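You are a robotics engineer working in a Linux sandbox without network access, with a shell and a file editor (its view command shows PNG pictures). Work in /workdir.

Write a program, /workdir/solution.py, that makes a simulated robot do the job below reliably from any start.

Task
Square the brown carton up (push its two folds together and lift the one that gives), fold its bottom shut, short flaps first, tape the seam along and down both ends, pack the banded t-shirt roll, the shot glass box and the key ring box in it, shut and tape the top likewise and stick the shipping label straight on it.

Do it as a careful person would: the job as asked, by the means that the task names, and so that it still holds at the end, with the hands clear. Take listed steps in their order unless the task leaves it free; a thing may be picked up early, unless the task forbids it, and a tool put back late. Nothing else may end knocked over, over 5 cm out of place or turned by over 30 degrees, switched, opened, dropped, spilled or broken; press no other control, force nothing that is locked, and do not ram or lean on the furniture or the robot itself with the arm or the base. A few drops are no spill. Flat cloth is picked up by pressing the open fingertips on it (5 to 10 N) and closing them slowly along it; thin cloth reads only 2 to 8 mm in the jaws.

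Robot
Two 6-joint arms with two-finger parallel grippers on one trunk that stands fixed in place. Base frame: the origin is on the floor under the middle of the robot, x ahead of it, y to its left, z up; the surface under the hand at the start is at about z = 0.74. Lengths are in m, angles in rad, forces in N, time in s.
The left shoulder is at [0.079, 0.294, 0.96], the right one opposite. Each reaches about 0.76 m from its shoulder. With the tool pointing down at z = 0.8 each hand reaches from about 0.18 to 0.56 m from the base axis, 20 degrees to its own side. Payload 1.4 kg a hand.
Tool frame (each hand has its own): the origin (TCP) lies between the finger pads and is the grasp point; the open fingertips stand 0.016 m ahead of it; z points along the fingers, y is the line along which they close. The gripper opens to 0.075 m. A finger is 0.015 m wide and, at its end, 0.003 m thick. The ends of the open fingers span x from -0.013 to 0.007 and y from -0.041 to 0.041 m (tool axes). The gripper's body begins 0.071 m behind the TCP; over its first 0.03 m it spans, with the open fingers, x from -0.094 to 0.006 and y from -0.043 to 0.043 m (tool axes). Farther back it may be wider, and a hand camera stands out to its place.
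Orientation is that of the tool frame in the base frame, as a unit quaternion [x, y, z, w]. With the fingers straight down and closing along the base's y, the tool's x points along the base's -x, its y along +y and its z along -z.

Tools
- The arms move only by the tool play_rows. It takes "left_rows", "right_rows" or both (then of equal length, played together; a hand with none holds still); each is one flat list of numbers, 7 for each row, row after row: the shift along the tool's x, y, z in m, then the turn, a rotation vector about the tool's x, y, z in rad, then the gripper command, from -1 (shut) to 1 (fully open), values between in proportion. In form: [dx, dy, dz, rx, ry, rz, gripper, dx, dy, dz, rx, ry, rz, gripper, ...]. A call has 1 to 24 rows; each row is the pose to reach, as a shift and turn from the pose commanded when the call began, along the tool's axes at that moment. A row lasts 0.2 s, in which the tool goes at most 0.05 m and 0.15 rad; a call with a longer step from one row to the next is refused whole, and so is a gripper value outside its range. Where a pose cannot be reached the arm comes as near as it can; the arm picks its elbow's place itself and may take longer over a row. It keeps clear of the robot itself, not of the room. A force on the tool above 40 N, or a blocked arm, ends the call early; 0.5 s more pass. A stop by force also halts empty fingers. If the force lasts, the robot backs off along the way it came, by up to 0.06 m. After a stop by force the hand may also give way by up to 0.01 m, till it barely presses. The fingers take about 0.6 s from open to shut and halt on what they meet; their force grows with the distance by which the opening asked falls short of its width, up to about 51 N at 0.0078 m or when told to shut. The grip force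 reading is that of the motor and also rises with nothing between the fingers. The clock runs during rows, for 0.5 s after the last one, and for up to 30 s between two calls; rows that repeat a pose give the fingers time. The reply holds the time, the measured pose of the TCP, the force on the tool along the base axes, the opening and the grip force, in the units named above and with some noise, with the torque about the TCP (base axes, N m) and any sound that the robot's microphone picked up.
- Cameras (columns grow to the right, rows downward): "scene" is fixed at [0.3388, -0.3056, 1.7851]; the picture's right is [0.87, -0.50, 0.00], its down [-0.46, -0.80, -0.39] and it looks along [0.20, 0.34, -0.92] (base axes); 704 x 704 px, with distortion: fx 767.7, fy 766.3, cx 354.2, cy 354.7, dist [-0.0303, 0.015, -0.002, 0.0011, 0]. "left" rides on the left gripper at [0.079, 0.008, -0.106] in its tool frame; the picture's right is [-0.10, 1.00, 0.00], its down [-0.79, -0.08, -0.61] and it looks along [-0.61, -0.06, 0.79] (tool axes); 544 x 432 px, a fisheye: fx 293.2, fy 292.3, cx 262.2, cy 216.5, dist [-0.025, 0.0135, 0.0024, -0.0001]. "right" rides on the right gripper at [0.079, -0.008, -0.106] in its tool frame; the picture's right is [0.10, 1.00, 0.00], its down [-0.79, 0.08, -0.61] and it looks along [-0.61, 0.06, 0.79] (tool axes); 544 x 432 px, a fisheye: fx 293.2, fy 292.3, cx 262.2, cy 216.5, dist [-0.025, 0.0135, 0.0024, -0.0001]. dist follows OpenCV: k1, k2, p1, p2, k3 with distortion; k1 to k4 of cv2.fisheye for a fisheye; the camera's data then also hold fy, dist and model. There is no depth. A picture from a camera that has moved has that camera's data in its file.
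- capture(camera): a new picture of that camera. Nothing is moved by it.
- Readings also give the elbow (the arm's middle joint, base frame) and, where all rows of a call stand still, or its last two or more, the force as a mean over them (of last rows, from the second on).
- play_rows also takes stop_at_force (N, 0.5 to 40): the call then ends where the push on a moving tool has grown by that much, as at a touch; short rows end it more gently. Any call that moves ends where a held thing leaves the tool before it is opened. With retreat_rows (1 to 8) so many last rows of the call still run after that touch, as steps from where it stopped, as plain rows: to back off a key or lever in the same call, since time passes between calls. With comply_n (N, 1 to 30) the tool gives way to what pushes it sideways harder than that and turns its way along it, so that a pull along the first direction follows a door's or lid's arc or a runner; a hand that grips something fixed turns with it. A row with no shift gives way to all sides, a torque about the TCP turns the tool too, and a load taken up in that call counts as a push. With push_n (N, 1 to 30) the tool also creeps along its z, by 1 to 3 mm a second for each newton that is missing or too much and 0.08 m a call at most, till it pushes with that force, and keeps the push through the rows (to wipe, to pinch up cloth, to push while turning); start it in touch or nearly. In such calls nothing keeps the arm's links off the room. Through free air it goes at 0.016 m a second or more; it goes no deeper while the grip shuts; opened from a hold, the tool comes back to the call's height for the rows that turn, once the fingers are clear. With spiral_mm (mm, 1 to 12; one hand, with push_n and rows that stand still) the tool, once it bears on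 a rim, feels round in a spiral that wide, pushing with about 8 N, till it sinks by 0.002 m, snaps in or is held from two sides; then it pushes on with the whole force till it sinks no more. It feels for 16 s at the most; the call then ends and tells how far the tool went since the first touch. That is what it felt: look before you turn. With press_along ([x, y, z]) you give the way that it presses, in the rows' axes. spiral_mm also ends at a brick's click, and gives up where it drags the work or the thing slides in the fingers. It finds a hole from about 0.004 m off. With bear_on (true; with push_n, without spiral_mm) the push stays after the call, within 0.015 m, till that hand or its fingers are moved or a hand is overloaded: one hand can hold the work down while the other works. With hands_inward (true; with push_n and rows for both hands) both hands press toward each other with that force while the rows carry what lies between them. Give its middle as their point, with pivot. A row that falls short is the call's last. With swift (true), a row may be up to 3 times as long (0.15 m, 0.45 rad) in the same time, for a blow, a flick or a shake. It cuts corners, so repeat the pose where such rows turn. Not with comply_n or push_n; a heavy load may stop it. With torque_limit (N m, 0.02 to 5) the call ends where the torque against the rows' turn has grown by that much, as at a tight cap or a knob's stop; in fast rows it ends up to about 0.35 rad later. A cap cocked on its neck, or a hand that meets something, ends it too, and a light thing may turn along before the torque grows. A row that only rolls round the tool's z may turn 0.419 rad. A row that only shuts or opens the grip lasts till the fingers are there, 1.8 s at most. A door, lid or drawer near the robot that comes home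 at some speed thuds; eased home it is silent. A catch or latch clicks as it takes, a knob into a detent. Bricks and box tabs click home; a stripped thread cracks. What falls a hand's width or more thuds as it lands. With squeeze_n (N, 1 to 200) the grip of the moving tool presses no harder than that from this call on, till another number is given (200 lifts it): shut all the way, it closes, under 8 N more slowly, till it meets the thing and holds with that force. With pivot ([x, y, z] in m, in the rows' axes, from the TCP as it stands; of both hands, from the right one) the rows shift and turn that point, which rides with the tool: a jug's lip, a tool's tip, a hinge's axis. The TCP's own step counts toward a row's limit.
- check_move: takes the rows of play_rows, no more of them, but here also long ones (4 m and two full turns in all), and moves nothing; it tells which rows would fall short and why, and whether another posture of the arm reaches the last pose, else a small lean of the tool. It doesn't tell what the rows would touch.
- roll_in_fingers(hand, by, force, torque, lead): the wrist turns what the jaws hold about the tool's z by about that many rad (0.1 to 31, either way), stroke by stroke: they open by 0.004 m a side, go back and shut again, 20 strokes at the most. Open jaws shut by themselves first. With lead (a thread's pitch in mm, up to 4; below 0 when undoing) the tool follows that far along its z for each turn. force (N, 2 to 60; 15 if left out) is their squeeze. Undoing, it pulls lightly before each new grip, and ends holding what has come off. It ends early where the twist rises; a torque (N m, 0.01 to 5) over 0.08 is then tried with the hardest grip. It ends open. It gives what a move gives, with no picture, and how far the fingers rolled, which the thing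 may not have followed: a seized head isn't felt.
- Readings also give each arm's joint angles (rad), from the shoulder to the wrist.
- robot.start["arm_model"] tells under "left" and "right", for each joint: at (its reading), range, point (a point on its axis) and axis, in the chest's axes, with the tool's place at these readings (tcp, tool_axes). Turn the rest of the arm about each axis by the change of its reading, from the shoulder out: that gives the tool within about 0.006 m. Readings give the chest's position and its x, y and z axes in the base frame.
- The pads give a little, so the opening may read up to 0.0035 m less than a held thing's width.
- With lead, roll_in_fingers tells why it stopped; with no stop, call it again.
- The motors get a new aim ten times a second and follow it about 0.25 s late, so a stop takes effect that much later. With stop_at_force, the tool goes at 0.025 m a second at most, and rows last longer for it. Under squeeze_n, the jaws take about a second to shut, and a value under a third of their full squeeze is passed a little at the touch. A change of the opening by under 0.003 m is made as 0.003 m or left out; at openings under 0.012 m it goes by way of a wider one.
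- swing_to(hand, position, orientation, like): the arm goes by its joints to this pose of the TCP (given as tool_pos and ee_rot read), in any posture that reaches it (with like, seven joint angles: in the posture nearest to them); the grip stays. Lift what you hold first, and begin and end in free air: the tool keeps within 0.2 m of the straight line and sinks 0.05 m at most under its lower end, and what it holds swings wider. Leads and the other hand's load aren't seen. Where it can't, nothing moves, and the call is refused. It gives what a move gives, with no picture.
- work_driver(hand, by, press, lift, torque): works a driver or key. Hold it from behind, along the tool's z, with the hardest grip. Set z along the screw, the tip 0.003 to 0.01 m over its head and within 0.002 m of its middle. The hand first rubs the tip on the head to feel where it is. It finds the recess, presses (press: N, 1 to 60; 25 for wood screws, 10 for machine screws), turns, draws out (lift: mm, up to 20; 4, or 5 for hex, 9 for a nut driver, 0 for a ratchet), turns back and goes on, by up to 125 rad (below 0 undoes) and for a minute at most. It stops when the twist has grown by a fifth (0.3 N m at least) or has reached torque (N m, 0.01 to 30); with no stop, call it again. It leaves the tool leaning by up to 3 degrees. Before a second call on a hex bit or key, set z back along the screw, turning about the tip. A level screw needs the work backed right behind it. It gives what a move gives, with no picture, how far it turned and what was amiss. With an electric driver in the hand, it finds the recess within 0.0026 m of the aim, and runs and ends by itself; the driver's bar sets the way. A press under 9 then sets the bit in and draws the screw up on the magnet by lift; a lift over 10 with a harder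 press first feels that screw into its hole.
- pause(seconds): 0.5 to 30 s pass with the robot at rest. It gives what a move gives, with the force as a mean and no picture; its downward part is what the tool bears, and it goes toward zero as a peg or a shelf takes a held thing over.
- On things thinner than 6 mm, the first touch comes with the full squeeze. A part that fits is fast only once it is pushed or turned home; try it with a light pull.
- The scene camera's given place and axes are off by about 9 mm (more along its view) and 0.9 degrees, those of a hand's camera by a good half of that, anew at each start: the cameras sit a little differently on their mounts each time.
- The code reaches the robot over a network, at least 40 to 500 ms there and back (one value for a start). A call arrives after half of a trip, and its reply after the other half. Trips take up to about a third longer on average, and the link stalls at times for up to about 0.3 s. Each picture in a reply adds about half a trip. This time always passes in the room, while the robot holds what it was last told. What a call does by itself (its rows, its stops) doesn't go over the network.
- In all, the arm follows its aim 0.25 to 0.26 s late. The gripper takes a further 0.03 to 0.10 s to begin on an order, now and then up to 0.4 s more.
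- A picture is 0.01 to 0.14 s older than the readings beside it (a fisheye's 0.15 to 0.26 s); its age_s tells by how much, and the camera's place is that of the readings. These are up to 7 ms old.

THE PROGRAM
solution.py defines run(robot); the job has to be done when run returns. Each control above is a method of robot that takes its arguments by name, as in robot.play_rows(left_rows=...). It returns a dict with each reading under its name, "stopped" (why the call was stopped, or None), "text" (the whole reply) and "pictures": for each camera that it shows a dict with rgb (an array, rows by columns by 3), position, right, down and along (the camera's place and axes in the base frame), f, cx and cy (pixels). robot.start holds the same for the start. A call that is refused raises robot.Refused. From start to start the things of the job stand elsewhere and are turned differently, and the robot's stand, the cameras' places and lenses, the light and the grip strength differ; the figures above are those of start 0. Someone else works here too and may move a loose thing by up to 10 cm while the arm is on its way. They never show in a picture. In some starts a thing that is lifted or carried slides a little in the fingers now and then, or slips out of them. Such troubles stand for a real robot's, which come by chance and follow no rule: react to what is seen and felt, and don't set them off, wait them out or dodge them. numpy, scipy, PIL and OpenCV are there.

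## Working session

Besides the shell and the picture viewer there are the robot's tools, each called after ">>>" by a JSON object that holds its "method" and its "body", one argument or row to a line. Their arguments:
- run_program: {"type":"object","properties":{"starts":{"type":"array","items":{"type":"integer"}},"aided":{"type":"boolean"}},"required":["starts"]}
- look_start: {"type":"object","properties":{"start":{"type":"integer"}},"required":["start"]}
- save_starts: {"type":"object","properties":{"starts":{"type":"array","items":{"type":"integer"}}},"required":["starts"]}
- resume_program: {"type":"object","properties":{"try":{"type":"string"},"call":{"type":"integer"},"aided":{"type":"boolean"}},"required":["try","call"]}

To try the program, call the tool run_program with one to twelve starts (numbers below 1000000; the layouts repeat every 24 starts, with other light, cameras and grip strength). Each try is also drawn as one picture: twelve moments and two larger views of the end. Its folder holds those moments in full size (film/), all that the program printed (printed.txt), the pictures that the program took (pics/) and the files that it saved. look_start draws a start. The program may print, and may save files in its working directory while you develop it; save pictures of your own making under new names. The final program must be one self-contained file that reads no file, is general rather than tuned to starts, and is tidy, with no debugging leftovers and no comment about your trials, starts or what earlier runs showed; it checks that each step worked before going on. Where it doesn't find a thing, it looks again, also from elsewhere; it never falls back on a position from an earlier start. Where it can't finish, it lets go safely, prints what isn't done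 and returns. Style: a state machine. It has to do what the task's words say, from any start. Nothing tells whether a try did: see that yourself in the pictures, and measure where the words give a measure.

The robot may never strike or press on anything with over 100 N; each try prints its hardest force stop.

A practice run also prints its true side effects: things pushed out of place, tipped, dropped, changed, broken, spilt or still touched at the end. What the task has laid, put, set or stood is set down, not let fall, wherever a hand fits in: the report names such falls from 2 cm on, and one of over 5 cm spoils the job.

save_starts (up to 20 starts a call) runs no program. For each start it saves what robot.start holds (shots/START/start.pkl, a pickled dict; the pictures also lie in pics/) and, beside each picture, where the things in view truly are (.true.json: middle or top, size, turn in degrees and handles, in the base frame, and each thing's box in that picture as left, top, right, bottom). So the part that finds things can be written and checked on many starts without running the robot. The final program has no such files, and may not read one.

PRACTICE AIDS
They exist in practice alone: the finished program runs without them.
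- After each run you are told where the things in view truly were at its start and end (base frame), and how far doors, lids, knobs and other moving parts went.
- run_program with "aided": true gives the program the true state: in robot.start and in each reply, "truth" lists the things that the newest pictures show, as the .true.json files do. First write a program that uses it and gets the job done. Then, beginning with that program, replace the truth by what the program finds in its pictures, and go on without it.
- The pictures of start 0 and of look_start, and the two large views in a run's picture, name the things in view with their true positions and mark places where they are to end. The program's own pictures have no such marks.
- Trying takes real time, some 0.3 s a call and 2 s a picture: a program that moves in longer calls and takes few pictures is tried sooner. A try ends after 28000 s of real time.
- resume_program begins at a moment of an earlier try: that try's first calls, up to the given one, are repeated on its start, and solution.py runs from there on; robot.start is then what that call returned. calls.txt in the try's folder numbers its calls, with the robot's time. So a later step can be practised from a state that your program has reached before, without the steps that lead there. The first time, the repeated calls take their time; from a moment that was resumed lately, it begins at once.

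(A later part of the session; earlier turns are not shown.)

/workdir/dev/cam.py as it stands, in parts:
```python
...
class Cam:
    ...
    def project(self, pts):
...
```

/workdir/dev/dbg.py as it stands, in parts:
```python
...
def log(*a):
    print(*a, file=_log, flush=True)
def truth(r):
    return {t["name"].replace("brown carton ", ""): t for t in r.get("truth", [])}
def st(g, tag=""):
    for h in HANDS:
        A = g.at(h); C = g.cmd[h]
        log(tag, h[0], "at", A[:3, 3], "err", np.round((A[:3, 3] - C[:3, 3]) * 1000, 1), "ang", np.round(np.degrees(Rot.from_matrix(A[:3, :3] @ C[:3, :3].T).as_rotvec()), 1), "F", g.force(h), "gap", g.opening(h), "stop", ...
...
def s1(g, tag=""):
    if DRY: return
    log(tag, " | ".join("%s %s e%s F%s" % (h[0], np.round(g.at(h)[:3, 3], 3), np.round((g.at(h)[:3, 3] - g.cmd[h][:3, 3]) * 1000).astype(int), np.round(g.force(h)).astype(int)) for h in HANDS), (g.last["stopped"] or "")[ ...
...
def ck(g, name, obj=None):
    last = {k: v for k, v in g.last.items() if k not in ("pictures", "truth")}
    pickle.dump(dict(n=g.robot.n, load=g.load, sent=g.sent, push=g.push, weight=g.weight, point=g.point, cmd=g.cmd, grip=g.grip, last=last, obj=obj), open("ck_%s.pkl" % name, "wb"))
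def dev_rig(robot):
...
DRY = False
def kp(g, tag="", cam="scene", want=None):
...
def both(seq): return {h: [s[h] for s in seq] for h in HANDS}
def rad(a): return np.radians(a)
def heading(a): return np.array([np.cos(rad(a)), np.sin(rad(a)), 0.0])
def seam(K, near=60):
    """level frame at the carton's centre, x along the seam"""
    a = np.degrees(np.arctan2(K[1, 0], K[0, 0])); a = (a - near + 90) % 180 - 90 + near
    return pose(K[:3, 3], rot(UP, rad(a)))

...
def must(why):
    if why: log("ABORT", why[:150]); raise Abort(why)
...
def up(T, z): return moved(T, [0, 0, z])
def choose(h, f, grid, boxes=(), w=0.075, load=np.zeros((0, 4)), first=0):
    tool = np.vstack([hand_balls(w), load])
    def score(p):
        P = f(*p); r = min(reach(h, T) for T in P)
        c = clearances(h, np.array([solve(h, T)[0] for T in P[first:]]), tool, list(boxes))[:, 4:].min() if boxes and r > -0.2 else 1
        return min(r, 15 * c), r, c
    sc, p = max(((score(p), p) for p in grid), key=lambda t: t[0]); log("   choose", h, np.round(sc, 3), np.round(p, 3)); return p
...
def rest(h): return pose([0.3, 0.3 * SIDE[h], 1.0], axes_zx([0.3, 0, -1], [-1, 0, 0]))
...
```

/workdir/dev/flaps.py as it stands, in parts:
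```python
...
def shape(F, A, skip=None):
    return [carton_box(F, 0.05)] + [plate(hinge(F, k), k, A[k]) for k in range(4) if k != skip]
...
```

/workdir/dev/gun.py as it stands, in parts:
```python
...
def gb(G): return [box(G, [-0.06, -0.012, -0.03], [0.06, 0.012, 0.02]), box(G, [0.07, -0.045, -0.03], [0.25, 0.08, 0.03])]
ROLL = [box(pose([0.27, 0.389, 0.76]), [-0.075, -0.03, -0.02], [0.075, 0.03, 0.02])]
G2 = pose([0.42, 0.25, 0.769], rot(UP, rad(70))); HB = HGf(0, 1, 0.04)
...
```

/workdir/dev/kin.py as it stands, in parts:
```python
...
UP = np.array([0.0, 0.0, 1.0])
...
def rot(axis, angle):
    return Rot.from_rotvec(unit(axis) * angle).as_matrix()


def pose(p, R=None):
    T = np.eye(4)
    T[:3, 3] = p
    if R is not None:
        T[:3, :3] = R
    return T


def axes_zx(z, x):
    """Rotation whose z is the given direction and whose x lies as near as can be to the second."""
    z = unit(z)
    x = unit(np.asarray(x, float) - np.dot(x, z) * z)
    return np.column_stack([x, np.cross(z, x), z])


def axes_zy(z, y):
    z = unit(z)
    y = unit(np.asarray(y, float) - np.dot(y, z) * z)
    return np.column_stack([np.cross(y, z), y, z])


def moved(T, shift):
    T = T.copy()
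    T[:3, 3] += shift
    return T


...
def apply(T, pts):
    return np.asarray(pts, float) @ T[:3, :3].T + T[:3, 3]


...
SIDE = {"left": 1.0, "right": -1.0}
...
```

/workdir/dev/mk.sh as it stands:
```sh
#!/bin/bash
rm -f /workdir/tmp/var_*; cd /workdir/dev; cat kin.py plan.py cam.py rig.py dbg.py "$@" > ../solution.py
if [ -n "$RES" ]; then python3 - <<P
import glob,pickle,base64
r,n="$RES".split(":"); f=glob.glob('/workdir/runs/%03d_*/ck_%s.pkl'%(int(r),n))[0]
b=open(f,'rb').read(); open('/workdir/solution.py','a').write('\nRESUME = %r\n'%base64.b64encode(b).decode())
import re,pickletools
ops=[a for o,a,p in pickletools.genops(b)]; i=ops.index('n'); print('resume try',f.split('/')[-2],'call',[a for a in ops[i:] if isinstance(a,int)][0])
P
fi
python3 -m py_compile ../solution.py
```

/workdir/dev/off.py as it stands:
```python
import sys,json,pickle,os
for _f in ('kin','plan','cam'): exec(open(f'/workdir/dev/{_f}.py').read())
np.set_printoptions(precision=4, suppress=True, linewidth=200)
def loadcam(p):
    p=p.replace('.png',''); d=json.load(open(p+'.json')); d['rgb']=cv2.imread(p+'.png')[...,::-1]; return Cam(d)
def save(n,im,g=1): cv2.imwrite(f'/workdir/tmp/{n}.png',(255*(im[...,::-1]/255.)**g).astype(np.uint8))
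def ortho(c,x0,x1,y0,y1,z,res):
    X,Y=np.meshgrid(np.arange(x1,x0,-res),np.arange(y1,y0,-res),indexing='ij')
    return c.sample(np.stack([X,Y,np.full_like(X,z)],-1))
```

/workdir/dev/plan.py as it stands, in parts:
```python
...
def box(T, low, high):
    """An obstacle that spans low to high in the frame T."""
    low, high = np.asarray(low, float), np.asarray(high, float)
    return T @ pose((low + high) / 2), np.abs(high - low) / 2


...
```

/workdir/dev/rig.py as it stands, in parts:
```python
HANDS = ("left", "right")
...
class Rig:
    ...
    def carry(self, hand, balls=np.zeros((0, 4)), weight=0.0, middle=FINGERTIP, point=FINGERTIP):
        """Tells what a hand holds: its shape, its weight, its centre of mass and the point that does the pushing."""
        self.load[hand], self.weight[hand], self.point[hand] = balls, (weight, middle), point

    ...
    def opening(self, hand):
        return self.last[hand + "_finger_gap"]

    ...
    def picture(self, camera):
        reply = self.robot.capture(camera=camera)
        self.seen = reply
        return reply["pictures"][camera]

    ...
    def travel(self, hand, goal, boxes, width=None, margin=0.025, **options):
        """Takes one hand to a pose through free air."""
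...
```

```bash
cd /workdir; cat > dev/e36.py <<'E'
def run(robot):
    try: go(robot)
    except Abort: pass
def closed_box(F, top=0.125, bottom=0.055): return box(F, [-0.109, -0.079, -bottom], [0.109, 0.079, top])
ROLL_WAY = np.array([(0.40, -0.03, 0.94, 20, 0, 10), (0.38, -0.03, 0.99, 16, 45, 3), (0.37, -0.01, 1.02, 12, 90, 3), (0.39, 0.02, 0.98, 4, 135, -14), (0.37, 0.04, 0.89, 5, 180, -20), (0.36, 0.04, 0.815, 5, 180, -36)])
def roll_over(g, F, things, N=9):
    def hands(k, out=0.0):
        x, y, z, psi, t, gam = k; A = pose([x, y, z], rot(UP, rad(psi)))
        L = rot([0, 1, 0], rad(t - 7)) @ axes_zy([0, -np.cos(rad(gam)), -np.sin(rad(gam))], [1, 0, 0])
        R = axes_zx([0.23, 0.82, -0.52], [-1, 0, 0])
        return {h: A @ pose(np.array([0, SIDE[h] * (0.0785 + out), 0]) - M @ [-0.003, 0, 0.016], M) for h, M in (("left", L), ("right", R))}
    k0 = np.array([*F[:2, 3], 0.846, np.degrees(np.arctan2(F[1, 0], F[0, 0])), 0, 30])
    K = np.vstack([k0, ROLL_WAY]); B = things + [closed_box(F, 0.055, 0.13)]
    for h in HANDS: must(g.travel(h, hands(k0, 0.03)[h], B, 0.06 if h == "left" else 0.0, 0.02))
    kp(g, "pre")
    def press(k): return {h: -SIDE[h] * heading(k[3] + 90) * N + UP * 0.6 for h in HANDS}
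    must(g.go(**hands(k0), step=0.01)); must(g.go(push=press(k0), hold=2)); s1(g, "clamped"); kp(g)
    for a, b in zip(K, K[1:]):
        ks = [a + t * (b - a) for t in np.linspace(0, 1, 5)[1:]]
        must(g.go(**both([hands(k) for k in ks]), push=both([press(k) for k in ks]), step=0.015, turn=0.1)); s1(g, "roll"); kp(g)
    must(g.go(push=dict(left=[0, 0, 0], right=[0, 0, 0]))); must(g.go(**hands(K[-1], 0.03), step=0.015))
    return seam(kp(g, "upright", want=pose([0.36, 0.04, 0.795], rot(UP, rad(5)))), 5)
def go(robot):
    g = dev_rig(robot); F = g.obj
    F = roll_over(g, F, gb(G2) + ROLL); ck(g, "upright", F)
E
RES=56:taped dev/mk.sh gun.py flaps.py e36.py; dev/dry
```

```text
resume try 056_start14 call 218
```

>>> {"method": "resume_program", "body": {
  "try": "056_start14",
  "call": 218,
  "aided": true
}}

```text
start 14: the program ran to its end; ended at 454 s after 21 calls; force stops 0; side effects: none; picture: runs/057_start14/film.png
truly, at the start (base frame, m): banded t-shirt roll middle [0.453, 0.375, 0.76], turned 15.0 degrees; brown carton inside top [0.418, 0.173, 0.818], turned -88.0 degrees; shot glass box middle [0.525, -0.192, 0.762], turned -73.0 degrees; key ring box middle [0.381, -0.274, 0.753], turned 40.0 degrees; shipping label middle [0.641, -0.197, 0.815], turned -86.0 degrees; brown carton left bottom flap middle [0.377, 0.202, 0.748], turned to 0.0 degrees (shut 90.0, open 0.0); brown carton front bottom flap middle [0.374, 0.172, 0.742], turned to 0.0 degrees (shut 90.0, open 0.0); brown carton left wall middle [0.462, 0.205, 0.748], turned to 2.0 degrees (shut 90.0, open 0.0); silicone wrap middle [0.472, -0.398, 0.772], turned -90.0 degrees; silicone wrap middle [0.472, -0.315, 0.772], turned -90.0 degrees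; brown carton back bottom flap middle [0.38, 0.022, 0.751], turned to 0.0 degrees (shut 90.0, open 0.0); brown carton left top flap middle [0.547, 0.208, 0.748], turned to 0.0 degrees (shut 90.0, open 0.0); brown carton front top flap middle [0.552, 0.178, 0.742], turned to 0.0 degrees (shut 90.0, open 0.0); brown carton right bottom flap middle [0.385, -0.008, 0.744], turned to -0.0 degrees (shut 90.0, open 0.0); brown carton back wall middle [0.468, 0.025, 0.751], turned to 178.0 degrees (shut 90.0, open 0.0); silicone wrap middle [0.555, -0.398, 0.772], turned -90.0 degrees
truly, at the end (base frame, m): brown carton middle [0.339, 0.113, 0.848], turned -84.0 degrees; banded t-shirt roll middle [0.27, 0.389, 0.76], turned 0.0 degrees; brown carton inside top [0.302, 0.032, 0.852], turned -84.0 degrees; shot glass box middle [0.253, -0.342, 0.762], turned -179.0 degrees; key ring box middle [0.248, -0.418, 0.753], turned 1.0 degrees; shipping label middle [0.641, -0.197, 0.815], turned -86.0 degrees; brown carton back wall middle [0.354, -0.04, 0.849], turned to 92.5 degrees (shut 90.0, open 0.0); brown carton front top flap middle [0.427, 0.121, 0.848], turned to 1.4 degrees (shut 90.0, open 0.0); brown carton back top flap middle [0.443, -0.031, 0.849], turned to 0.2 degrees (shut 90.0, open 0.0); brown carton back bottom flap middle [0.3, -0.007, 0.847], turned to 89.7 degrees (shut 90.0, open 0.0); brown carton front bottom flap middle [0.293, 0.07, 0.85], turned to 90.4 degrees (shut 90.0, open 0.0); brown carton right bottom flap middle [0.302, 0.028, 0.78], turned to 91.9 degrees (shut 90.0, open 0.0); brown carton left bottom flap middle [0.301, 0.037, 0.917], turned to 92.6 degrees (shut 90.0, open 0.0); brown carton right top flap middle [0.432, 0.041, 0.743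], turned to 1.3 degrees (shut 90.0, open 0.0); brown carton left wall middle [0.346, 0.041, 0.955], turned to 87.5 degrees (shut 90.0, open 0.0); brown carton left top flap middle [0.431, 0.05, 0.955], turned to 0.0 degrees (shut 90.0, open 0.0)
truly, parts that move: brown carton left bottom flap turns from 90 (shut) to 0 (open) degrees: 0 at the start, 0 to 94.8 on the way, 92.6 at the end; brown carton front bottom flap turns from 90 (shut) to 0 (open) degrees: 0 at the start, 0 to 90.4 on the way, 90.4 at the end; brown carton left wall turns from 90 (shut) to 0 (open) degrees: 2 at the start, 2 to 87.5 on the way, 87.5 at the end; brown carton back bottom flap turns from 90 (shut) to 0 (open) degrees: 0 at the start, 0 to 89.9 on the way, 89.7 at the end; brown carton left top flap turns from 90 (shut) to 0 (open) degrees: 0 at the start, 0 to 0 on the way, 0 at the end; brown carton front top flap turns from 90 (shut) to 0 (open) degrees: 0 at the start, 0 to 1.4 on the way, 1.4 at the end; brown carton right bottom flap turns from 90 (shut) to 0 (open) degrees: -0 at the start, -0 to 95.2 on the way, 91.9 at the end; brown carton back wall turns from 90 (shut) to 0 (open) degrees: 178 at the start, 92.5 to 178 on the way, 92.5 at the end
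```

```bash
cd /workdir; dev/show; ls $(dev/last)pics | grep png | tail -12
```

```text
/workdir/runs/057_start14/
pre #221 t=424 backB=90 backwall=92 frontB=90 leftB=95 leftwall=88 rightB=95 rightwall=88 | c [ 0.408 -0.002  0.866] x [ 0.91  0.42 -0.  ] z [-0. -0. -1.]
clamped l [0.37  0.081 0.855] e[ 1 -3  4] F[-5  9  0] | r [ 0.443 -0.085  0.854] e[0 1 0] F[ 2 -8  0] 
 #224 t=429 backB=90 backwall=93 frontB=90 leftB=95 leftwall=88 rightB=95 rightwall=88 | c [ 0.411 -0.004  0.873] x [ 0.9   0.44 -0.  ] z [-0.04  0.07 -1.  ]
roll l [0.37  0.053 0.956] e[ 3 -6 16] F[-4  5  2] | r [ 0.422 -0.116  0.94 ] e[-3  1 -8] F[12 -7 -2] 
 #226 t=432 backB=90 backwall=93 frontB=90 leftB=95 leftwall=88 rightB=95 rightwall=88 | c [ 0.399 -0.035  0.965] x [ 0.89  0.42 -0.18] z [-0.25  0.12 -0.96]
roll l [0.363 0.063 0.989] e[11  2  1] F[ 0  8 -1] | r [ 0.392 -0.118  0.997] e[-6  2 -1] F[-3 -5 -3] 
 #228 t=435 backB=90 backwall=93 frontB=90 rightB=94 rightwall=88 | c [ 0.389 -0.027  1.   ] x [ 0.5   0.21 -0.84] z [-0.83 -0.16 -0.53]
roll l [0.349 0.081 1.016] e[ 1 -1 -4] F[ 2  8 -3] | r [ 0.381 -0.098  1.031] e[-1  2  3] F[-2 -8 -2] 
 #230 t=439 backB=90 backwall=92 frontB=90 leftwall=88 rightB=93 rightwall=88 | c [ 0.367 -0.009  1.024] x [-0.23 -0.07 -0.97] z [-0.95 -0.2   0.24]
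roll l [0.37  0.109 0.989] e[-9 -4  5] F[-3  5  0] | r [ 0.394 -0.072  0.985] e[ 4  0 -3] F[ 4 -8  1] 
 #232 t=443 backB=90 backwall=93 frontB=90 leftB=93 leftwall=88 rightB=92 rightwall=88 | c [0.384 0.019 0.978] x [-0.82 -0.13 -0.55] z [-0.53 -0.17  0.83]
roll l [0.361 0.13  0.908] e[ 0 -2 10] F[ 4  8 -3] | r [ 0.37  -0.052  0.895] e[-2 -1 -3] F[ 0 -9  0] 
 #234 t=446 backB=90 backwall=93 frontB=90 leftB=93 leftwall=88 rightwall=88 | c [0.348 0.036 0.89 ] x [ 0.16 -0.12  0.98] z [ 0.98  0.13 -0.14]
roll l [0.353 0.128 0.836] e[ 3 -1  9] F[-4 10  4] | r [ 0.369 -0.053  0.828] e[ 7 -1  5] F[  1 -11   1] 
 #236 t=449 backB=90 backwall=93 frontB=90 leftB=93 leftwall=88 rightB=92 rightwall=88 | c [0.346 0.03  0.86 ] x [ 0.02 -0.14  0.99] z [0.99 0.13 0.  ]
upright #239 t=453 backB=90 backwall=92 frontB=90 leftB=93 leftwall=88 rightB=92 rightwall=88 | c [0.347 0.036 0.848] x [-0.    0.03  1.  ] z [0.99 0.1  0.  ]
239 453.4 s capture
273_scene.png
276_scene.png
279_scene.png
281_scene.png
283_scene.png
285_scene.png
287_scene.png
289_scene.png
291_scene.png
294_scene.png
```

```bash
cd /workdir; R=$(dev/last); cat dev/crop.py; python3 dev/crop.py 0.38 0.0 0.92 0.26 4 340 $(ls $R/pics/*scene.png | tail -8)
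```

```text
#!/usr/bin/env python3
# crop.py x y z halfsize_m cols px files... : crops round a world point -> tmp/a.png
import sys
exec(open('/workdir/dev/off.py').read())
a=sys.argv[1:]; P=np.array(a[:3],float); hs=float(a[3]); cols=int(a[4]); px=int(a[5]); ims=[]
for f in a[6:]:
    c=loadcam(f)
    if c.fisheye: im=cv2.resize(c.rgb[::-1,::-1],(px,int(px*432/544)),interpolation=cv2.INTER_AREA); im=cv2.copyMakeBorder(im,0,px-im.shape[0],0,0,0)
    else:
        u=c.project(P); w=hs*c.f[0]/np.linalg.norm(P-c.T[:3,3]); s=px/(2*w)
        im=cv2.warpAffine(c.rgb,np.array([[s,0,-s*(u[0]-w)],[0,s,-s*(u[1]-w)]]),(px,px),flags=cv2.INTER_CUBIC)
    im=np.ascontiguousarray(im); cv2.putText(im,os.path.basename(f)[:-4],(5,14),0,0.45,(0,255,0),1); ims.append(im)
while len(ims)%cols: ims.append(np.zeros_like(ims[0]))
save('a',np.vstack([np.hstack(ims[k:k+cols]) for k in range(0,len(ims),cols)]),float(os.environ.get('GAMMA',0.75)))
```

View /workdir/tmp/a.png

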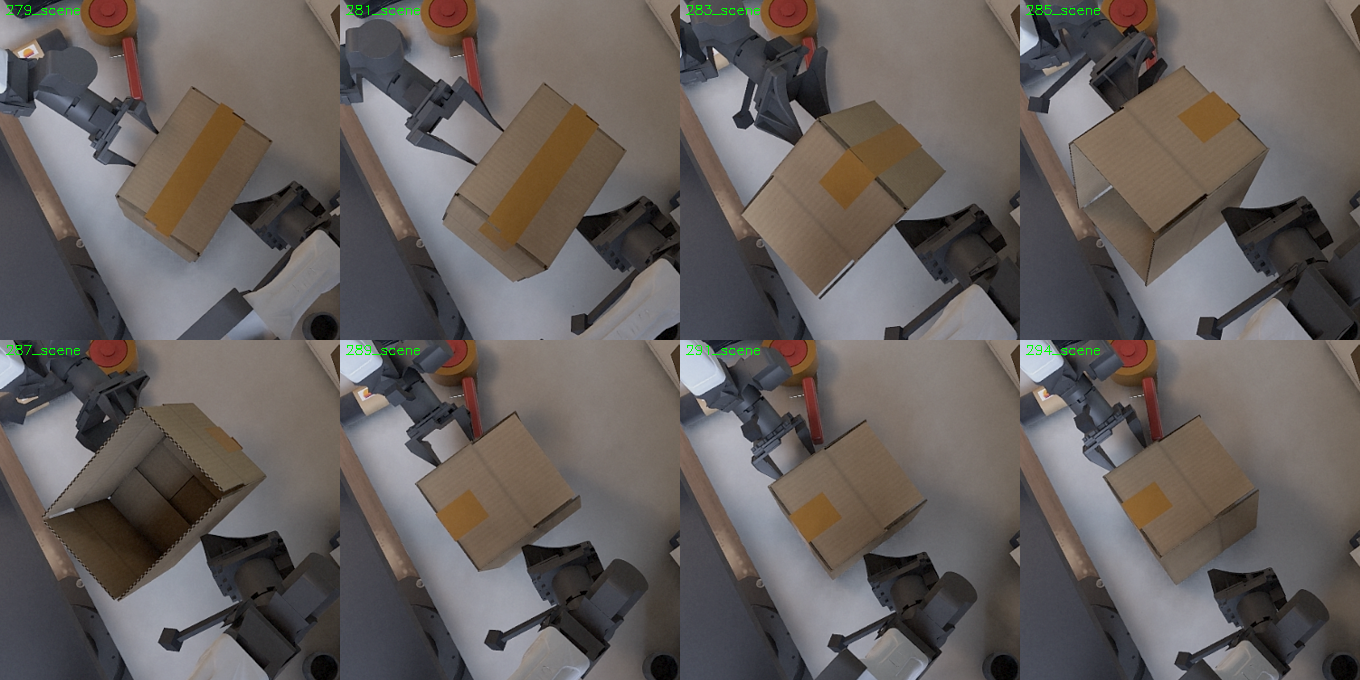

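```bash
cd /workdir; sed -i 's/(0.37, 0.04, 0.89, 5, 180, -20), (0.36, 0.04, 0.815, 5, 180, -36)/(0.37, 0.04, 0.91, 5, 180, -20), (0.36, 0.04, 0.835, 5, 180, -33)/; s/N=9/N=12/; s/0.846, np.degrees/0.824, np.degrees/' dev/e36.py; RES=56:taped dev/mk.sh gun.py flaps.py e36.py; dev/dry
```

```text
resume try 056_start14 call 218
```

>>> {"method": "resume_program", "body": {
  "try": "056_start14",
  "call": 218,
  "aided": true
}}

```text
start 14: the program ran to its end; ended at 456 s after 21 calls; force stops 0; side effects: none; picture: runs/058_start14/film.png
truly, at the start (base frame, m): banded t-shirt roll middle [0.453, 0.375, 0.76], turned 15.0 degrees; brown carton inside top [0.418, 0.173, 0.818], turned -88.0 degrees; shot glass box middle [0.525, -0.192, 0.762], turned -73.0 degrees; key ring box middle [0.381, -0.274, 0.753], turned 40.0 degrees; shipping label middle [0.641, -0.197, 0.815], turned -86.0 degrees; brown carton left bottom flap middle [0.377, 0.202, 0.748], turned to 0.0 degrees (shut 90.0, open 0.0); brown carton front bottom flap middle [0.374, 0.172, 0.742], turned to 0.0 degrees (shut 90.0, open 0.0); brown carton left wall middle [0.462, 0.205, 0.748], turned to 2.0 degrees (shut 90.0, open 0.0); silicone wrap middle [0.472, -0.398, 0.772], turned -90.0 degrees; silicone wrap middle [0.472, -0.315, 0.772], turned -90.0 degrees; brown carton back bottom flap middle [0.38, 0.022, 0.751], turned to 0.0 degrees (shut 90.0, open 0.0); brown carton left top flap middle [0.547, 0.208, 0.748], turned to 0.0 degrees (shut 90.0, open 0.0); brown carton front top flap middle [0.552, 0.178, 0.742], turned to 0.0 degrees (shut 90.0, open 0.0); brown carton right bottom flap middle [0.385, -0.008, 0.744], turned to -0.0 degrees (shut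 90.0, open 0.0); brown carton back wall middle [0.468, 0.025, 0.751], turned to 178.0 degrees (shut 90.0, open 0.0); silicone wrap middle [0.555, -0.398, 0.772], turned -90.0 degrees
truly, at the end (base frame, m): brown carton middle [0.338, 0.111, 0.792], turned 6.0 degrees; banded t-shirt roll middle [0.27, 0.389, 0.76], turned 0.0 degrees; brown carton inside top [0.346, 0.035, 0.748], turned 6.0 degrees; shot glass box middle [0.253, -0.342, 0.762], turned -179.0 degrees; key ring box middle [0.248, -0.418, 0.753], turned 1.0 degrees; shipping label middle [0.641, -0.197, 0.815], turned -86.0 degrees; brown carton front top flap middle [0.338, 0.111, 0.881], turned to 1.5 degrees (shut 90.0, open 0.0); brown carton back top flap middle [0.36, -0.04, 0.882], turned to 0.2 degrees (shut 90.0, open 0.0); brown carton back wall middle [0.36, -0.041, 0.793], turned to 92.6 degrees (shut 90.0, open 0.0); brown carton back bottom flap middle [0.356, -0.003, 0.742], turned to 89.7 degrees (shut 90.0, open 0.0); brown carton front bottom flap middle [0.342, 0.073, 0.742], turned to 90.3 degrees (shut 90.0, open 0.0); brown carton right top flap middle [0.455, 0.047, 0.878], turned to -0.0 degrees (shut 90.0, open 0.0); brown carton right bottom flap middle [0.417, 0.041, 0.747], turned to 91.8 degrees (shut 90.0, open 0.0); brown carton right wall middle [0.455, 0.047, 0.793], turned to 87.4 degrees (shut 90.0, open 0.0); brown carton left top flap middle [0.243, 0.025, 0.878], turned to 0.0 degrees (shut 90.0, open 0.0); brown carton left bottom flap middle [0.28, 0.03, 0.747], turned to 91.8 degrees (shut 90.0, open 0.0)
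truly, parts that move: brown carton left bottom flap turns from 90 (shut) to 0 (open) degrees: 0 at the start, 0 to 94.8 on the way, 91.8 at the end; brown carton front bottom flap turns from 90 (shut) to 0 (open) degrees: 0 at the start, 0 to 90.4 on the way, 90.3 at the end; brown carton left wall turns from 90 (shut) to 0 (open) degrees: 2 at the start, 2 to 87.5 on the way, 87.5 at the end; brown carton back bottom flap turns from 90 (shut) to 0 (open) degrees: 0 at the start, 0 to 89.9 on the way, 89.7 at the end; brown carton left top flap turns from 90 (shut) to 0 (open) degrees: 0 at the start, 0 to 0 on the way, 0 at the end; brown carton front top flap turns from 90 (shut) to 0 (open) degrees: 0 at the start, 0 to 2.2 on the way, 1.5 at the end; brown carton right bottom flap turns from 90 (shut) to 0 (open) degrees: -0 at the start, -0 to 95.1 on the way, 91.8 at the end; brown carton back wall turns from 90 (shut) to 0 (open) degrees: 178 at the start, 92.5 to 178 on the way, 92.6 at the end
```

```bash
cd /workdir; dev/show | sed 's/backB.*|//'
```

```text
/workdir/runs/058_start14/
pre #221 t=426  c [ 0.409 -0.002  0.866] x [ 0.91  0.42 -0.  ] z [-0. -0. -1.]
clamped l [0.37  0.08  0.835] e[ 2 -4  5] F[-6 12  0] | r [ 0.443 -0.084  0.833] e[1 2 1] F[ 2 -9 -1] 
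 #224 t=430  c [ 0.413 -0.006  0.874] x [ 0.9   0.45 -0.  ] z [-0.05  0.09 -1.  ]
roll l [0.37  0.048 0.968] e[  3 -11  28] F[-2  7  0] | r [ 0.421 -0.116  0.935] e[ -4   2 -13] F[-1 -5 -5] 
 #226 t=434  c [ 0.403 -0.043  0.987] x [ 0.9   0.42 -0.1 ] z [-0.21  0.22 -0.95]
roll l [0.368 0.063 0.996] e[15  2  8] F[-3 11 -1] | r [ 0.388 -0.117  0.992] e[-10   2  -6] F[  9 -12  -1] 
 #228 t=438  c [ 0.405 -0.026  1.012] x [ 0.55  0.25 -0.8 ] z [-0.81 -0.09 -0.58]
roll l [0.353 0.082 1.011] e[ 5  0 -9] F[-6 10 -1] | r [ 0.38  -0.098  1.034] e[-3  2  6] F[  2 -11   1] 
 #230 t=441  c [ 0.391 -0.002  1.011] x [-0.22 -0.07 -0.97] z [-0.94 -0.25  0.23]
roll l [0.367 0.107 0.987] e[-11  -5   2] F[-3  9 -1] | r [ 0.396 -0.071  0.99 ] e[6 0 2] F[  2 -12  -1] 
 #232 t=445  c [0.392 0.023 0.957] x [-0.81 -0.14 -0.57] z [-0.53 -0.24  0.81]
roll l [0.357 0.127 0.932] e[-4 -5 14] F[-5  5  4] | r [ 0.373 -0.052  0.915] e[ 2 -1 -3] F[  1 -11   0] 
 #234 t=448  c [0.351 0.041 0.885] x [-0.97 -0.17  0.15] z [ 0.18 -0.19  0.97]
roll l [0.352 0.124 0.87 ] e[ 1 -6 23] F[ 0 12  3] | r [ 0.363 -0.054  0.838] e[ 2 -3 -5] F[  3 -11   0] 
 #236 t=451  c [0.347 0.039 0.804] x [-0.99 -0.14 -0.  ] z [ 0.02 -0.16  0.99]
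upright #239 t=455  c [0.349 0.035 0.793] x [-0.99 -0.12  0.  ] z [-0.    0.01  1.  ]
239 455.5 s capture
```

```bash
cd /workdir; R=$(dev/last); cat dev/off.py; python3 - <<'E'
exec(open('/workdir/dev/off.py').read()); exec(open('/workdir/dev/plan.py').read())
import glob,json
R=sorted(glob.glob('/workdir/runs/058*'))[0]
fs=sorted(glob.glob(R+'/pics/*scene.png'))[-10:]
tr=[json.loads(l) for l in open(R+'/trace.jsonl')]
ims=[]
for f,n in ((fs[0],220),(fs[2],225),(fs[4],229)):
    c=loadcam(f); T=np.array([t for t in tr if t['h']=='left' and t['n']<=n][-1]['at']); T=moved(T,[0,0.011,0])
    u=c.project(apply(T,[0,0,-0.07])); s=3.2; im=cv2.warpAffine(c.rgb,np.array([[s,0,230-s*u[0]],[0,s,230-s*u[1]]]),(460,460),flags=cv2.INTER_CUBIC)
    P=lambda p: tuple(int(v) for v in (c.project(apply(T,p))-u)*s+230)
    B=[[x,y,z] for x in(-.094,.006) for y in(-.043,.043) for z in (-.071,-.101)]
    for i in range(8):
        for j in range(i):
            if bin(i^j).count('1')==1: cv2.line(im,P(B[i]),P(B[j]),(0,255,0),1)
    for y in(-.031,.031): cv2.circle(im,P([-.003,y,.016]),3,(255,0,0),1)
    cv2.circle(im,P([.079,.008,-.106]),3,(255,255,0),1); ims.append(im)
save('a',np.hstack(ims),0.55)
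E
```

```text
import sys,json,pickle,os
for _f in ('kin','plan','cam'): exec(open(f'/workdir/dev/{_f}.py').read())
np.set_printoptions(precision=4, suppress=True, linewidth=200)
def loadcam(p):
    p=p.replace('.png',''); d=json.load(open(p+'.json')); d['rgb']=cv2.imread(p+'.png')[...,::-1]; return Cam(d)
def save(n,im,g=1): cv2.imwrite(f'/workdir/tmp/{n}.png',(255*(im[...,::-1]/255.)**g).astype(np.uint8))
def ortho(c,x0,x1,y0,y1,z,res):
    X,Y=np.meshgrid(np.arange(x1,x0,-res),np.arange(y1,y0,-res),indexing='ij')
    return c.sample(np.stack([X,Y,np.full_like(X,z)],-1))
```

View /workdir/tmp/a.png

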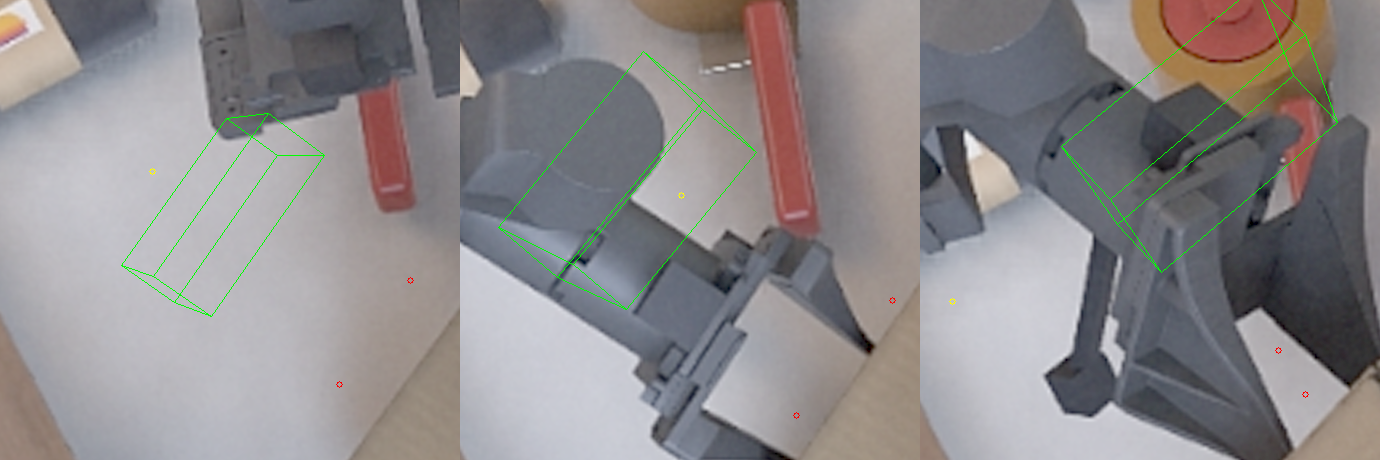

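```bash
cd /workdir; python3 - <<'E'
s=open('dev/dbg.py').read()
s=s.replace('def choose(h, f, grid, boxes=(), w=0.075, load=np.zeros((0, 4)), first=0):','def choose(h, f, grid, boxes=(), w=0.075, load=np.zeros((0, 4)), first=0, other=None):')
s=s.replace('tool, list(boxes))[:, 4:].min()','tool, list(boxes), other)[:, 4:].min()')
open('dev/dbg.py','w').write(s)
E
cat > dev/e37.py <<'E'
def run(robot):
    try: go(robot)
    except Abort: pass
def pack(g, F, hand, name, G, high, side, lean, floor, things):
    s = SIDE[hand]; U = pose([*F[:2, 3], 0.748], F[:3, :3])
    def R(b, l): return rot([1, 0, 0], -s * rad(l)) @ rot([0, 1, 0], rad(b)) @ axes_zx([0, 0, -1], [-1, 0, 0])
    A = G @ pose([-0.008, 0, high], R(10, 0)); B = shape(F, [0] * 4)
    must(g.travel(hand, up(A, 0.06), B + things, 0.075)); must(g.go(**{hand: A}, step=0.02)); g.go(jaws={hand: 0}, hold=5, squeeze_n=15); w = g.opening(hand); log(name, w)
    g.carry(hand, np.array([[x, 0, 0.005, 0.03] for x in (-0.05, 0, 0.05)]), 1.0); must(g.go(**{hand: up(A, 0.07)}, step=0.02)); st(g, "lifted")
    z = floor + high + 0.004
    way = [U @ pose([x, -s * y * side, max(h, z)], R(b, l)) for x, y, h, b, l in ((0, 0, 0.225, -10, 15), (-0.02, 0.5, 0.13, 5, lean), (-0.025, 0.7, 0.09, 10, lean), (-0.005, 0.85, 0.06, 10, lean), (-0.01, 1, 0, 10, lean))]
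    must(g.travel(hand, way[0], B + things, None, 0.015)); must(g.go(**{hand: way[1:4]}, step=0.015)); s1(g, "in"); kp(g)
    must(g.go(**{hand: way[4]}, step=0.01)); s1(g, "down"); g.carry(hand); g.go(jaws={hand: w + 0.012}, hold=4, squeeze_n=200); kp(g); g.picture(hand)
    must(g.go(**{hand: way[3::-1]}, step=0.02)); must(g.travel(hand, rest(hand), B)); F = seam(kp(g, "packed"), 5); log(truth(g.seen).get(name) if not DRY else ""); return F
def go(robot):
    g = dev_rig(robot); F = g.obj; things = gb(G2)
    for h in HANDS: must(g.go(**{h: moved(g.cmd[h], [0, 0.02 * SIDE[h], 0.05])})); must(g.travel(h, rest(h), shape(F, [0] * 4) + things))
    F = seam(kp(g), 5)
    F = pack(g, F, "left", "banded t-shirt roll", pose([0.27, 0.389, 0.74]), 0.026, 0.036, 20, 0.002, things)
    F = pack(g, F, "right", "shot glass box", pose([0.253, -0.342, 0.74]), 0.034, 0.034, 10, 0.0, things)
    F = pack(g, F, "right", "key ring box", pose([0.248, -0.418, 0.74]), 0.024, 0.034, 6, 0.045, things); ck(g, "packed", F)
E
RES=58:upright dev/mk.sh gun.py flaps.py e37.py; dev/dry
```

```text
resume try 058_start14 call 239
banded t-shirt roll 0.0
lifted l at [0.262 0.389 0.836] err [0. 0. 0.] ang [0. 0. 0.] F [0 0 0] gap 0.0 stop 
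lifted r at [ 0.3 -0.3  1. ] err [0. 0. 0.] ang [0. 0. 0.] F [0 0 0] gap 0.0 stop 

shot glass box 0.0
lifted l at [0.3 0.3 1. ] err [0. 0. 0.] ang [0. 0. 0.] F [0 0 0] gap 0.012000000000000002 stop 
lifted r at [ 0.245 -0.342  0.844] err [0. 0. 0.] ang [0. 0. 0.] F [0 0 0] gap 0.0 stop 

key ring box 0.0
lifted l at [0.3 0.3 1. ] err [0. 0. 0.] ang [0. 0. 0.] F [0 0 0] gap 0.012000000000000002 stop 
lifted r at [ 0.24  -0.418  0.834] err [0. 0. 0.] ang [0. 0. 0.] F [0 0 0] gap 0.0 stop 
```

>>> {"method": "resume_program", "body": {
  "try": "058_start14",
  "call": 239,
  "aided": true
}}

```text
start 14: the program ran to its end; ended at 555 s after 47 calls; force stops 0; side effects: none; picture: runs/059_start14/film.png
truly, at the start (base frame, m): banded t-shirt roll middle [0.453, 0.375, 0.76], turned 15.0 degrees; brown carton inside top [0.418, 0.173, 0.818], turned -88.0 degrees; shot glass box middle [0.525, -0.192, 0.762], turned -73.0 degrees; key ring box middle [0.381, -0.274, 0.753], turned 40.0 degrees; shipping label middle [0.641, -0.197, 0.815], turned -86.0 degrees; brown carton left bottom flap middle [0.377, 0.202, 0.748], turned to 0.0 degrees (shut 90.0, open 0.0); brown carton front bottom flap middle [0.374, 0.172, 0.742], turned to 0.0 degrees (shut 90.0, open 0.0); brown carton left wall middle [0.462, 0.205, 0.748], turned to 2.0 degrees (shut 90.0, open 0.0); silicone wrap middle [0.472, -0.398, 0.772], turned -90.0 degrees; silicone wrap middle [0.472, -0.315, 0.772], turned -90.0 degrees; brown carton back bottom flap middle [0.38, 0.022, 0.751], turned to 0.0 degrees (shut 90.0, open 0.0); brown carton left top flap middle [0.547, 0.208, 0.748], turned to 0.0 degrees (shut 90.0, open 0.0); brown carton front top flap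 middle [0.552, 0.178, 0.742], turned to 0.0 degrees (shut 90.0, open 0.0); brown carton right bottom flap middle [0.385, -0.008, 0.744], turned to -0.0 degrees (shut 90.0, open 0.0); brown carton back wall middle [0.468, 0.025, 0.751], turned to 178.0 degrees (shut 90.0, open 0.0); silicone wrap middle [0.555, -0.398, 0.772], turned -90.0 degrees
truly, at the end (base frame, m): brown carton middle [0.334, 0.113, 0.792], turned 10.0 degrees; banded t-shirt roll middle [0.359, -0.009, 0.768], turned 10.0 degrees; brown carton inside top [0.347, 0.037, 0.748], turned 10.0 degrees; shot glass box middle [0.343, 0.069, 0.77], turned -169.0 degrees; key ring box middle [0.338, 0.059, 0.806], turned 16.0 degrees; shipping label middle [0.641, -0.197, 0.815], turned -86.0 degrees; brown carton front top flap middle [0.334, 0.114, 0.881], turned to -0.7 degrees (shut 90.0, open 0.0); red tape gun middle [0.44, 0.347, 0.769], turned 70.0 degrees; silicone wrap middle [0.472, -0.315, 0.772], turned -90.0 degrees; brown carton back top flap middle [0.367, -0.037, 0.882], turned to 0.2 degrees (shut 90.0, open 0.0); silicone wrap middle [0.472, -0.398, 0.772], turned -90.0 degrees; brown carton left top flap middle [0.245, 0.02, 0.878], turned to 0.0 degrees (shut 90.0, open 0.0); brown carton right top flap middle [0.456, 0.057, 0.878], turned to -0.0 degrees (shut 90.0, open 0.0); brown carton back wall middle [0.367, -0.037, 0.793], turned to 92.5 degrees (shut 90.0, open 0.0); silicone wrap middle [0.555, -0.315, 0.772], turned -90.0 degrees; brown carton front bottom flap middle [0.341, 0.075, 0.742], turned to 90.3 degrees (shut 90.0, open 0.0)
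truly, parts that move: brown carton left bottom flap turns from 90 (shut) to 0 (open) degrees: 0 at the start, 0 to 94.8 on the way, 89.9 at the end; brown carton front bottom flap turns from 90 (shut) to 0 (open) degrees: 0 at the start, 0 to 90.4 on the way, 90.3 at the end; brown carton left wall turns from 90 (shut) to 0 (open) degrees: 2 at the start, 2 to 87.5 on the way, 87.5 at the end; brown carton back bottom flap turns from 90 (shut) to 0 (open) degrees: 0 at the start, 0 to 89.9 on the way, 89.7 at the end; brown carton left top flap turns from 90 (shut) to 0 (open) degrees: 0 at the start, 0 to 0 on the way, 0 at the end; brown carton front top flap turns from 90 (shut) to 0 (open) degrees: 0 at the start, -0.7 to 1.9 on the way, -0.7 at the end; brown carton right bottom flap turns from 90 (shut) to 0 (open) degrees: -0 at the start, -0 to 95.1 on the way, 90 at the end; brown carton back wall turns from 90 (shut) to 0 (open) degrees: 178 at the start, 92.5 to 178 on the way, 92.5 at the end
```

```bash
cd /workdir; dev/show | sed 's/back[Bw].*|//' | cut -c1-200; R=$(dev/last); python3 dev/crop.py 0.35 0.03 0.85 0.2 4 340 $(ls $R/pics/*.png | tail -12)
```

```text
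/workdir/runs/059_start14/
 #244 t=466  c [0.347 0.034 0.793] x [-0.99 -0.13  0.  ] z [0.   0.01 1.  ]
banded t-shirt roll 0.0538
lifted l at [0.2607 0.3881 0.8348] err [-1.3 -0.9 -1.2] ang [-0.3  0.3  0.1] F [-1.4  0.1 -2.4] gap 0.0538 stop 
lifted r at [ 0.2979 -0.3     0.9979] err [-2.1  0.  -2.1] ang [0.3 0.1 0. ] F [ 0.2  0.7 -1. ] gap 0.0 stop 
in l [0.344 0.004 0.809] e[-2  1  1] F[-4  3  0] | r [ 0.298 -0.3    0.998] e[-2  0 -2] F[ 0  1 -1] 
 #251 t=484  c [0.347 0.034 0.793] x [-0.99 -0.12  0.  ] z [-0.    0.01  1.  ]
down l [ 0.344 -0.002  0.784] e[2 0 3] F[-1  0  1] | r [ 0.298 -0.3    0.998] e[-2  0 -2] F[ 0  1 -1] 
 #254 t=488  c [0.347 0.029 0.793] x [-0.99 -0.12 -0.  ] z [ 0. -0.  1.]
packed #258 t=495  c [0.347 0.029 0.793] x [-0.99 -0.13  0.  ] z [ 0.   -0.01  1.  ]
{'name': 'banded t-shirt roll', 'centre': [0.353, -0.018, 0.768], 'size': [0.15, 0.054, 0.04], 'yaw': 6.0, 'tilt': 0, 'foot_top_z': [0.747, 0.788]}
shot glass box 0.0445
lifted l at [0.3023 0.2981 0.9983] err [ 2.3 -1.9 -1.7] ang [-0.1 -0.2  0.1] F [1.6 0.1 0.9] gap 0.0658 stop 
lifted r at [ 0.2415 -0.3421  0.8433] err [-3.5 -0.1 -0.7] ang [-0.   0.2 -0.1] F [-1.3  2.1 -4.4] gap 0.0445 stop 
in l [0.302 0.298 0.998] e[ 2 -2 -2] F[ 1  0 -1] | r [0.337 0.057 0.81 ] e[-2  0  2] F[-1  1 -1] 
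 #265 t=513  c [0.347 0.029 0.793] x [-0.99 -0.12 -0.  ] z [ 0. -0.  1.]
down l [0.302 0.298 0.998] e[ 2 -2 -2] F[1 0 0] | r [0.335 0.062 0.798] e[ 2  0 11] F[7 6 2] 
 #268 t=517  c [0.348 0.032 0.793] x [-0.99 -0.14  0.  ] z [-0.    0.01  1.  ]
packed #272 t=525  c [0.348 0.032 0.793] x [-0.99 -0.15  0.  ] z [0.   0.01 1.  ]
{'name': 'shot glass box', 'centre': [0.342, 0.064, 0.77], 'size': [0.088, 0.045, 0.045], 'yaw': -172.0, 'tilt': 0, 'foot_top_z': [0.747, 0.793]}
key ring box 0.0491
lifted l at [0.3018 0.2984 0.9979] err [ 1.8 -1.6 -2.1] ang [-0.1 -0.1  0.1] F [ 0.9 -0.6  1.6] gap 0.0658 stop 
lifted r at [ 0.2376 -0.4176  0.8323] err [-2.4  0.4 -1.7] ang [ 0.1  0.4 -0. ] F [ 0.8 -0.8 -3.1] gap 0.0491 stop 
in l [0.302 0.298 0.998] e[ 2 -2 -2] F[0 0 0] | r [0.335 0.06  0.827] e[-3  0  6] F[-6 -5  0] 
 #279 t=543  c [0.349 0.033 0.793] x [-0.99 -0.15  0.  ] z [-0.    0.01  1.  ]
down l [0.302 0.298 0.998] e[ 2 -2 -2] F[1 0 0] | r [0.334 0.062 0.827] e[ 1 -3  6] F[-2 -3  1] 
 #282 t=546  c [0.351 0.038 0.793] x [-0.98 -0.19  0.  ] z [-0.    0.01  1.  ]
packed #286 t=554  c [0.35  0.038 0.793] x [-0.98 -0.2   0.  ] z [0. 0. 1.]
{'name': 'key ring box', 'centre': [0.338, 0.059, 0.806], 'size': [0.09, 0.05, 0.026], 'yaw': 16.0, 'tilt': 0, 'foot_top_z': [0.792, 0.819]}
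286 554.2 s capture
```

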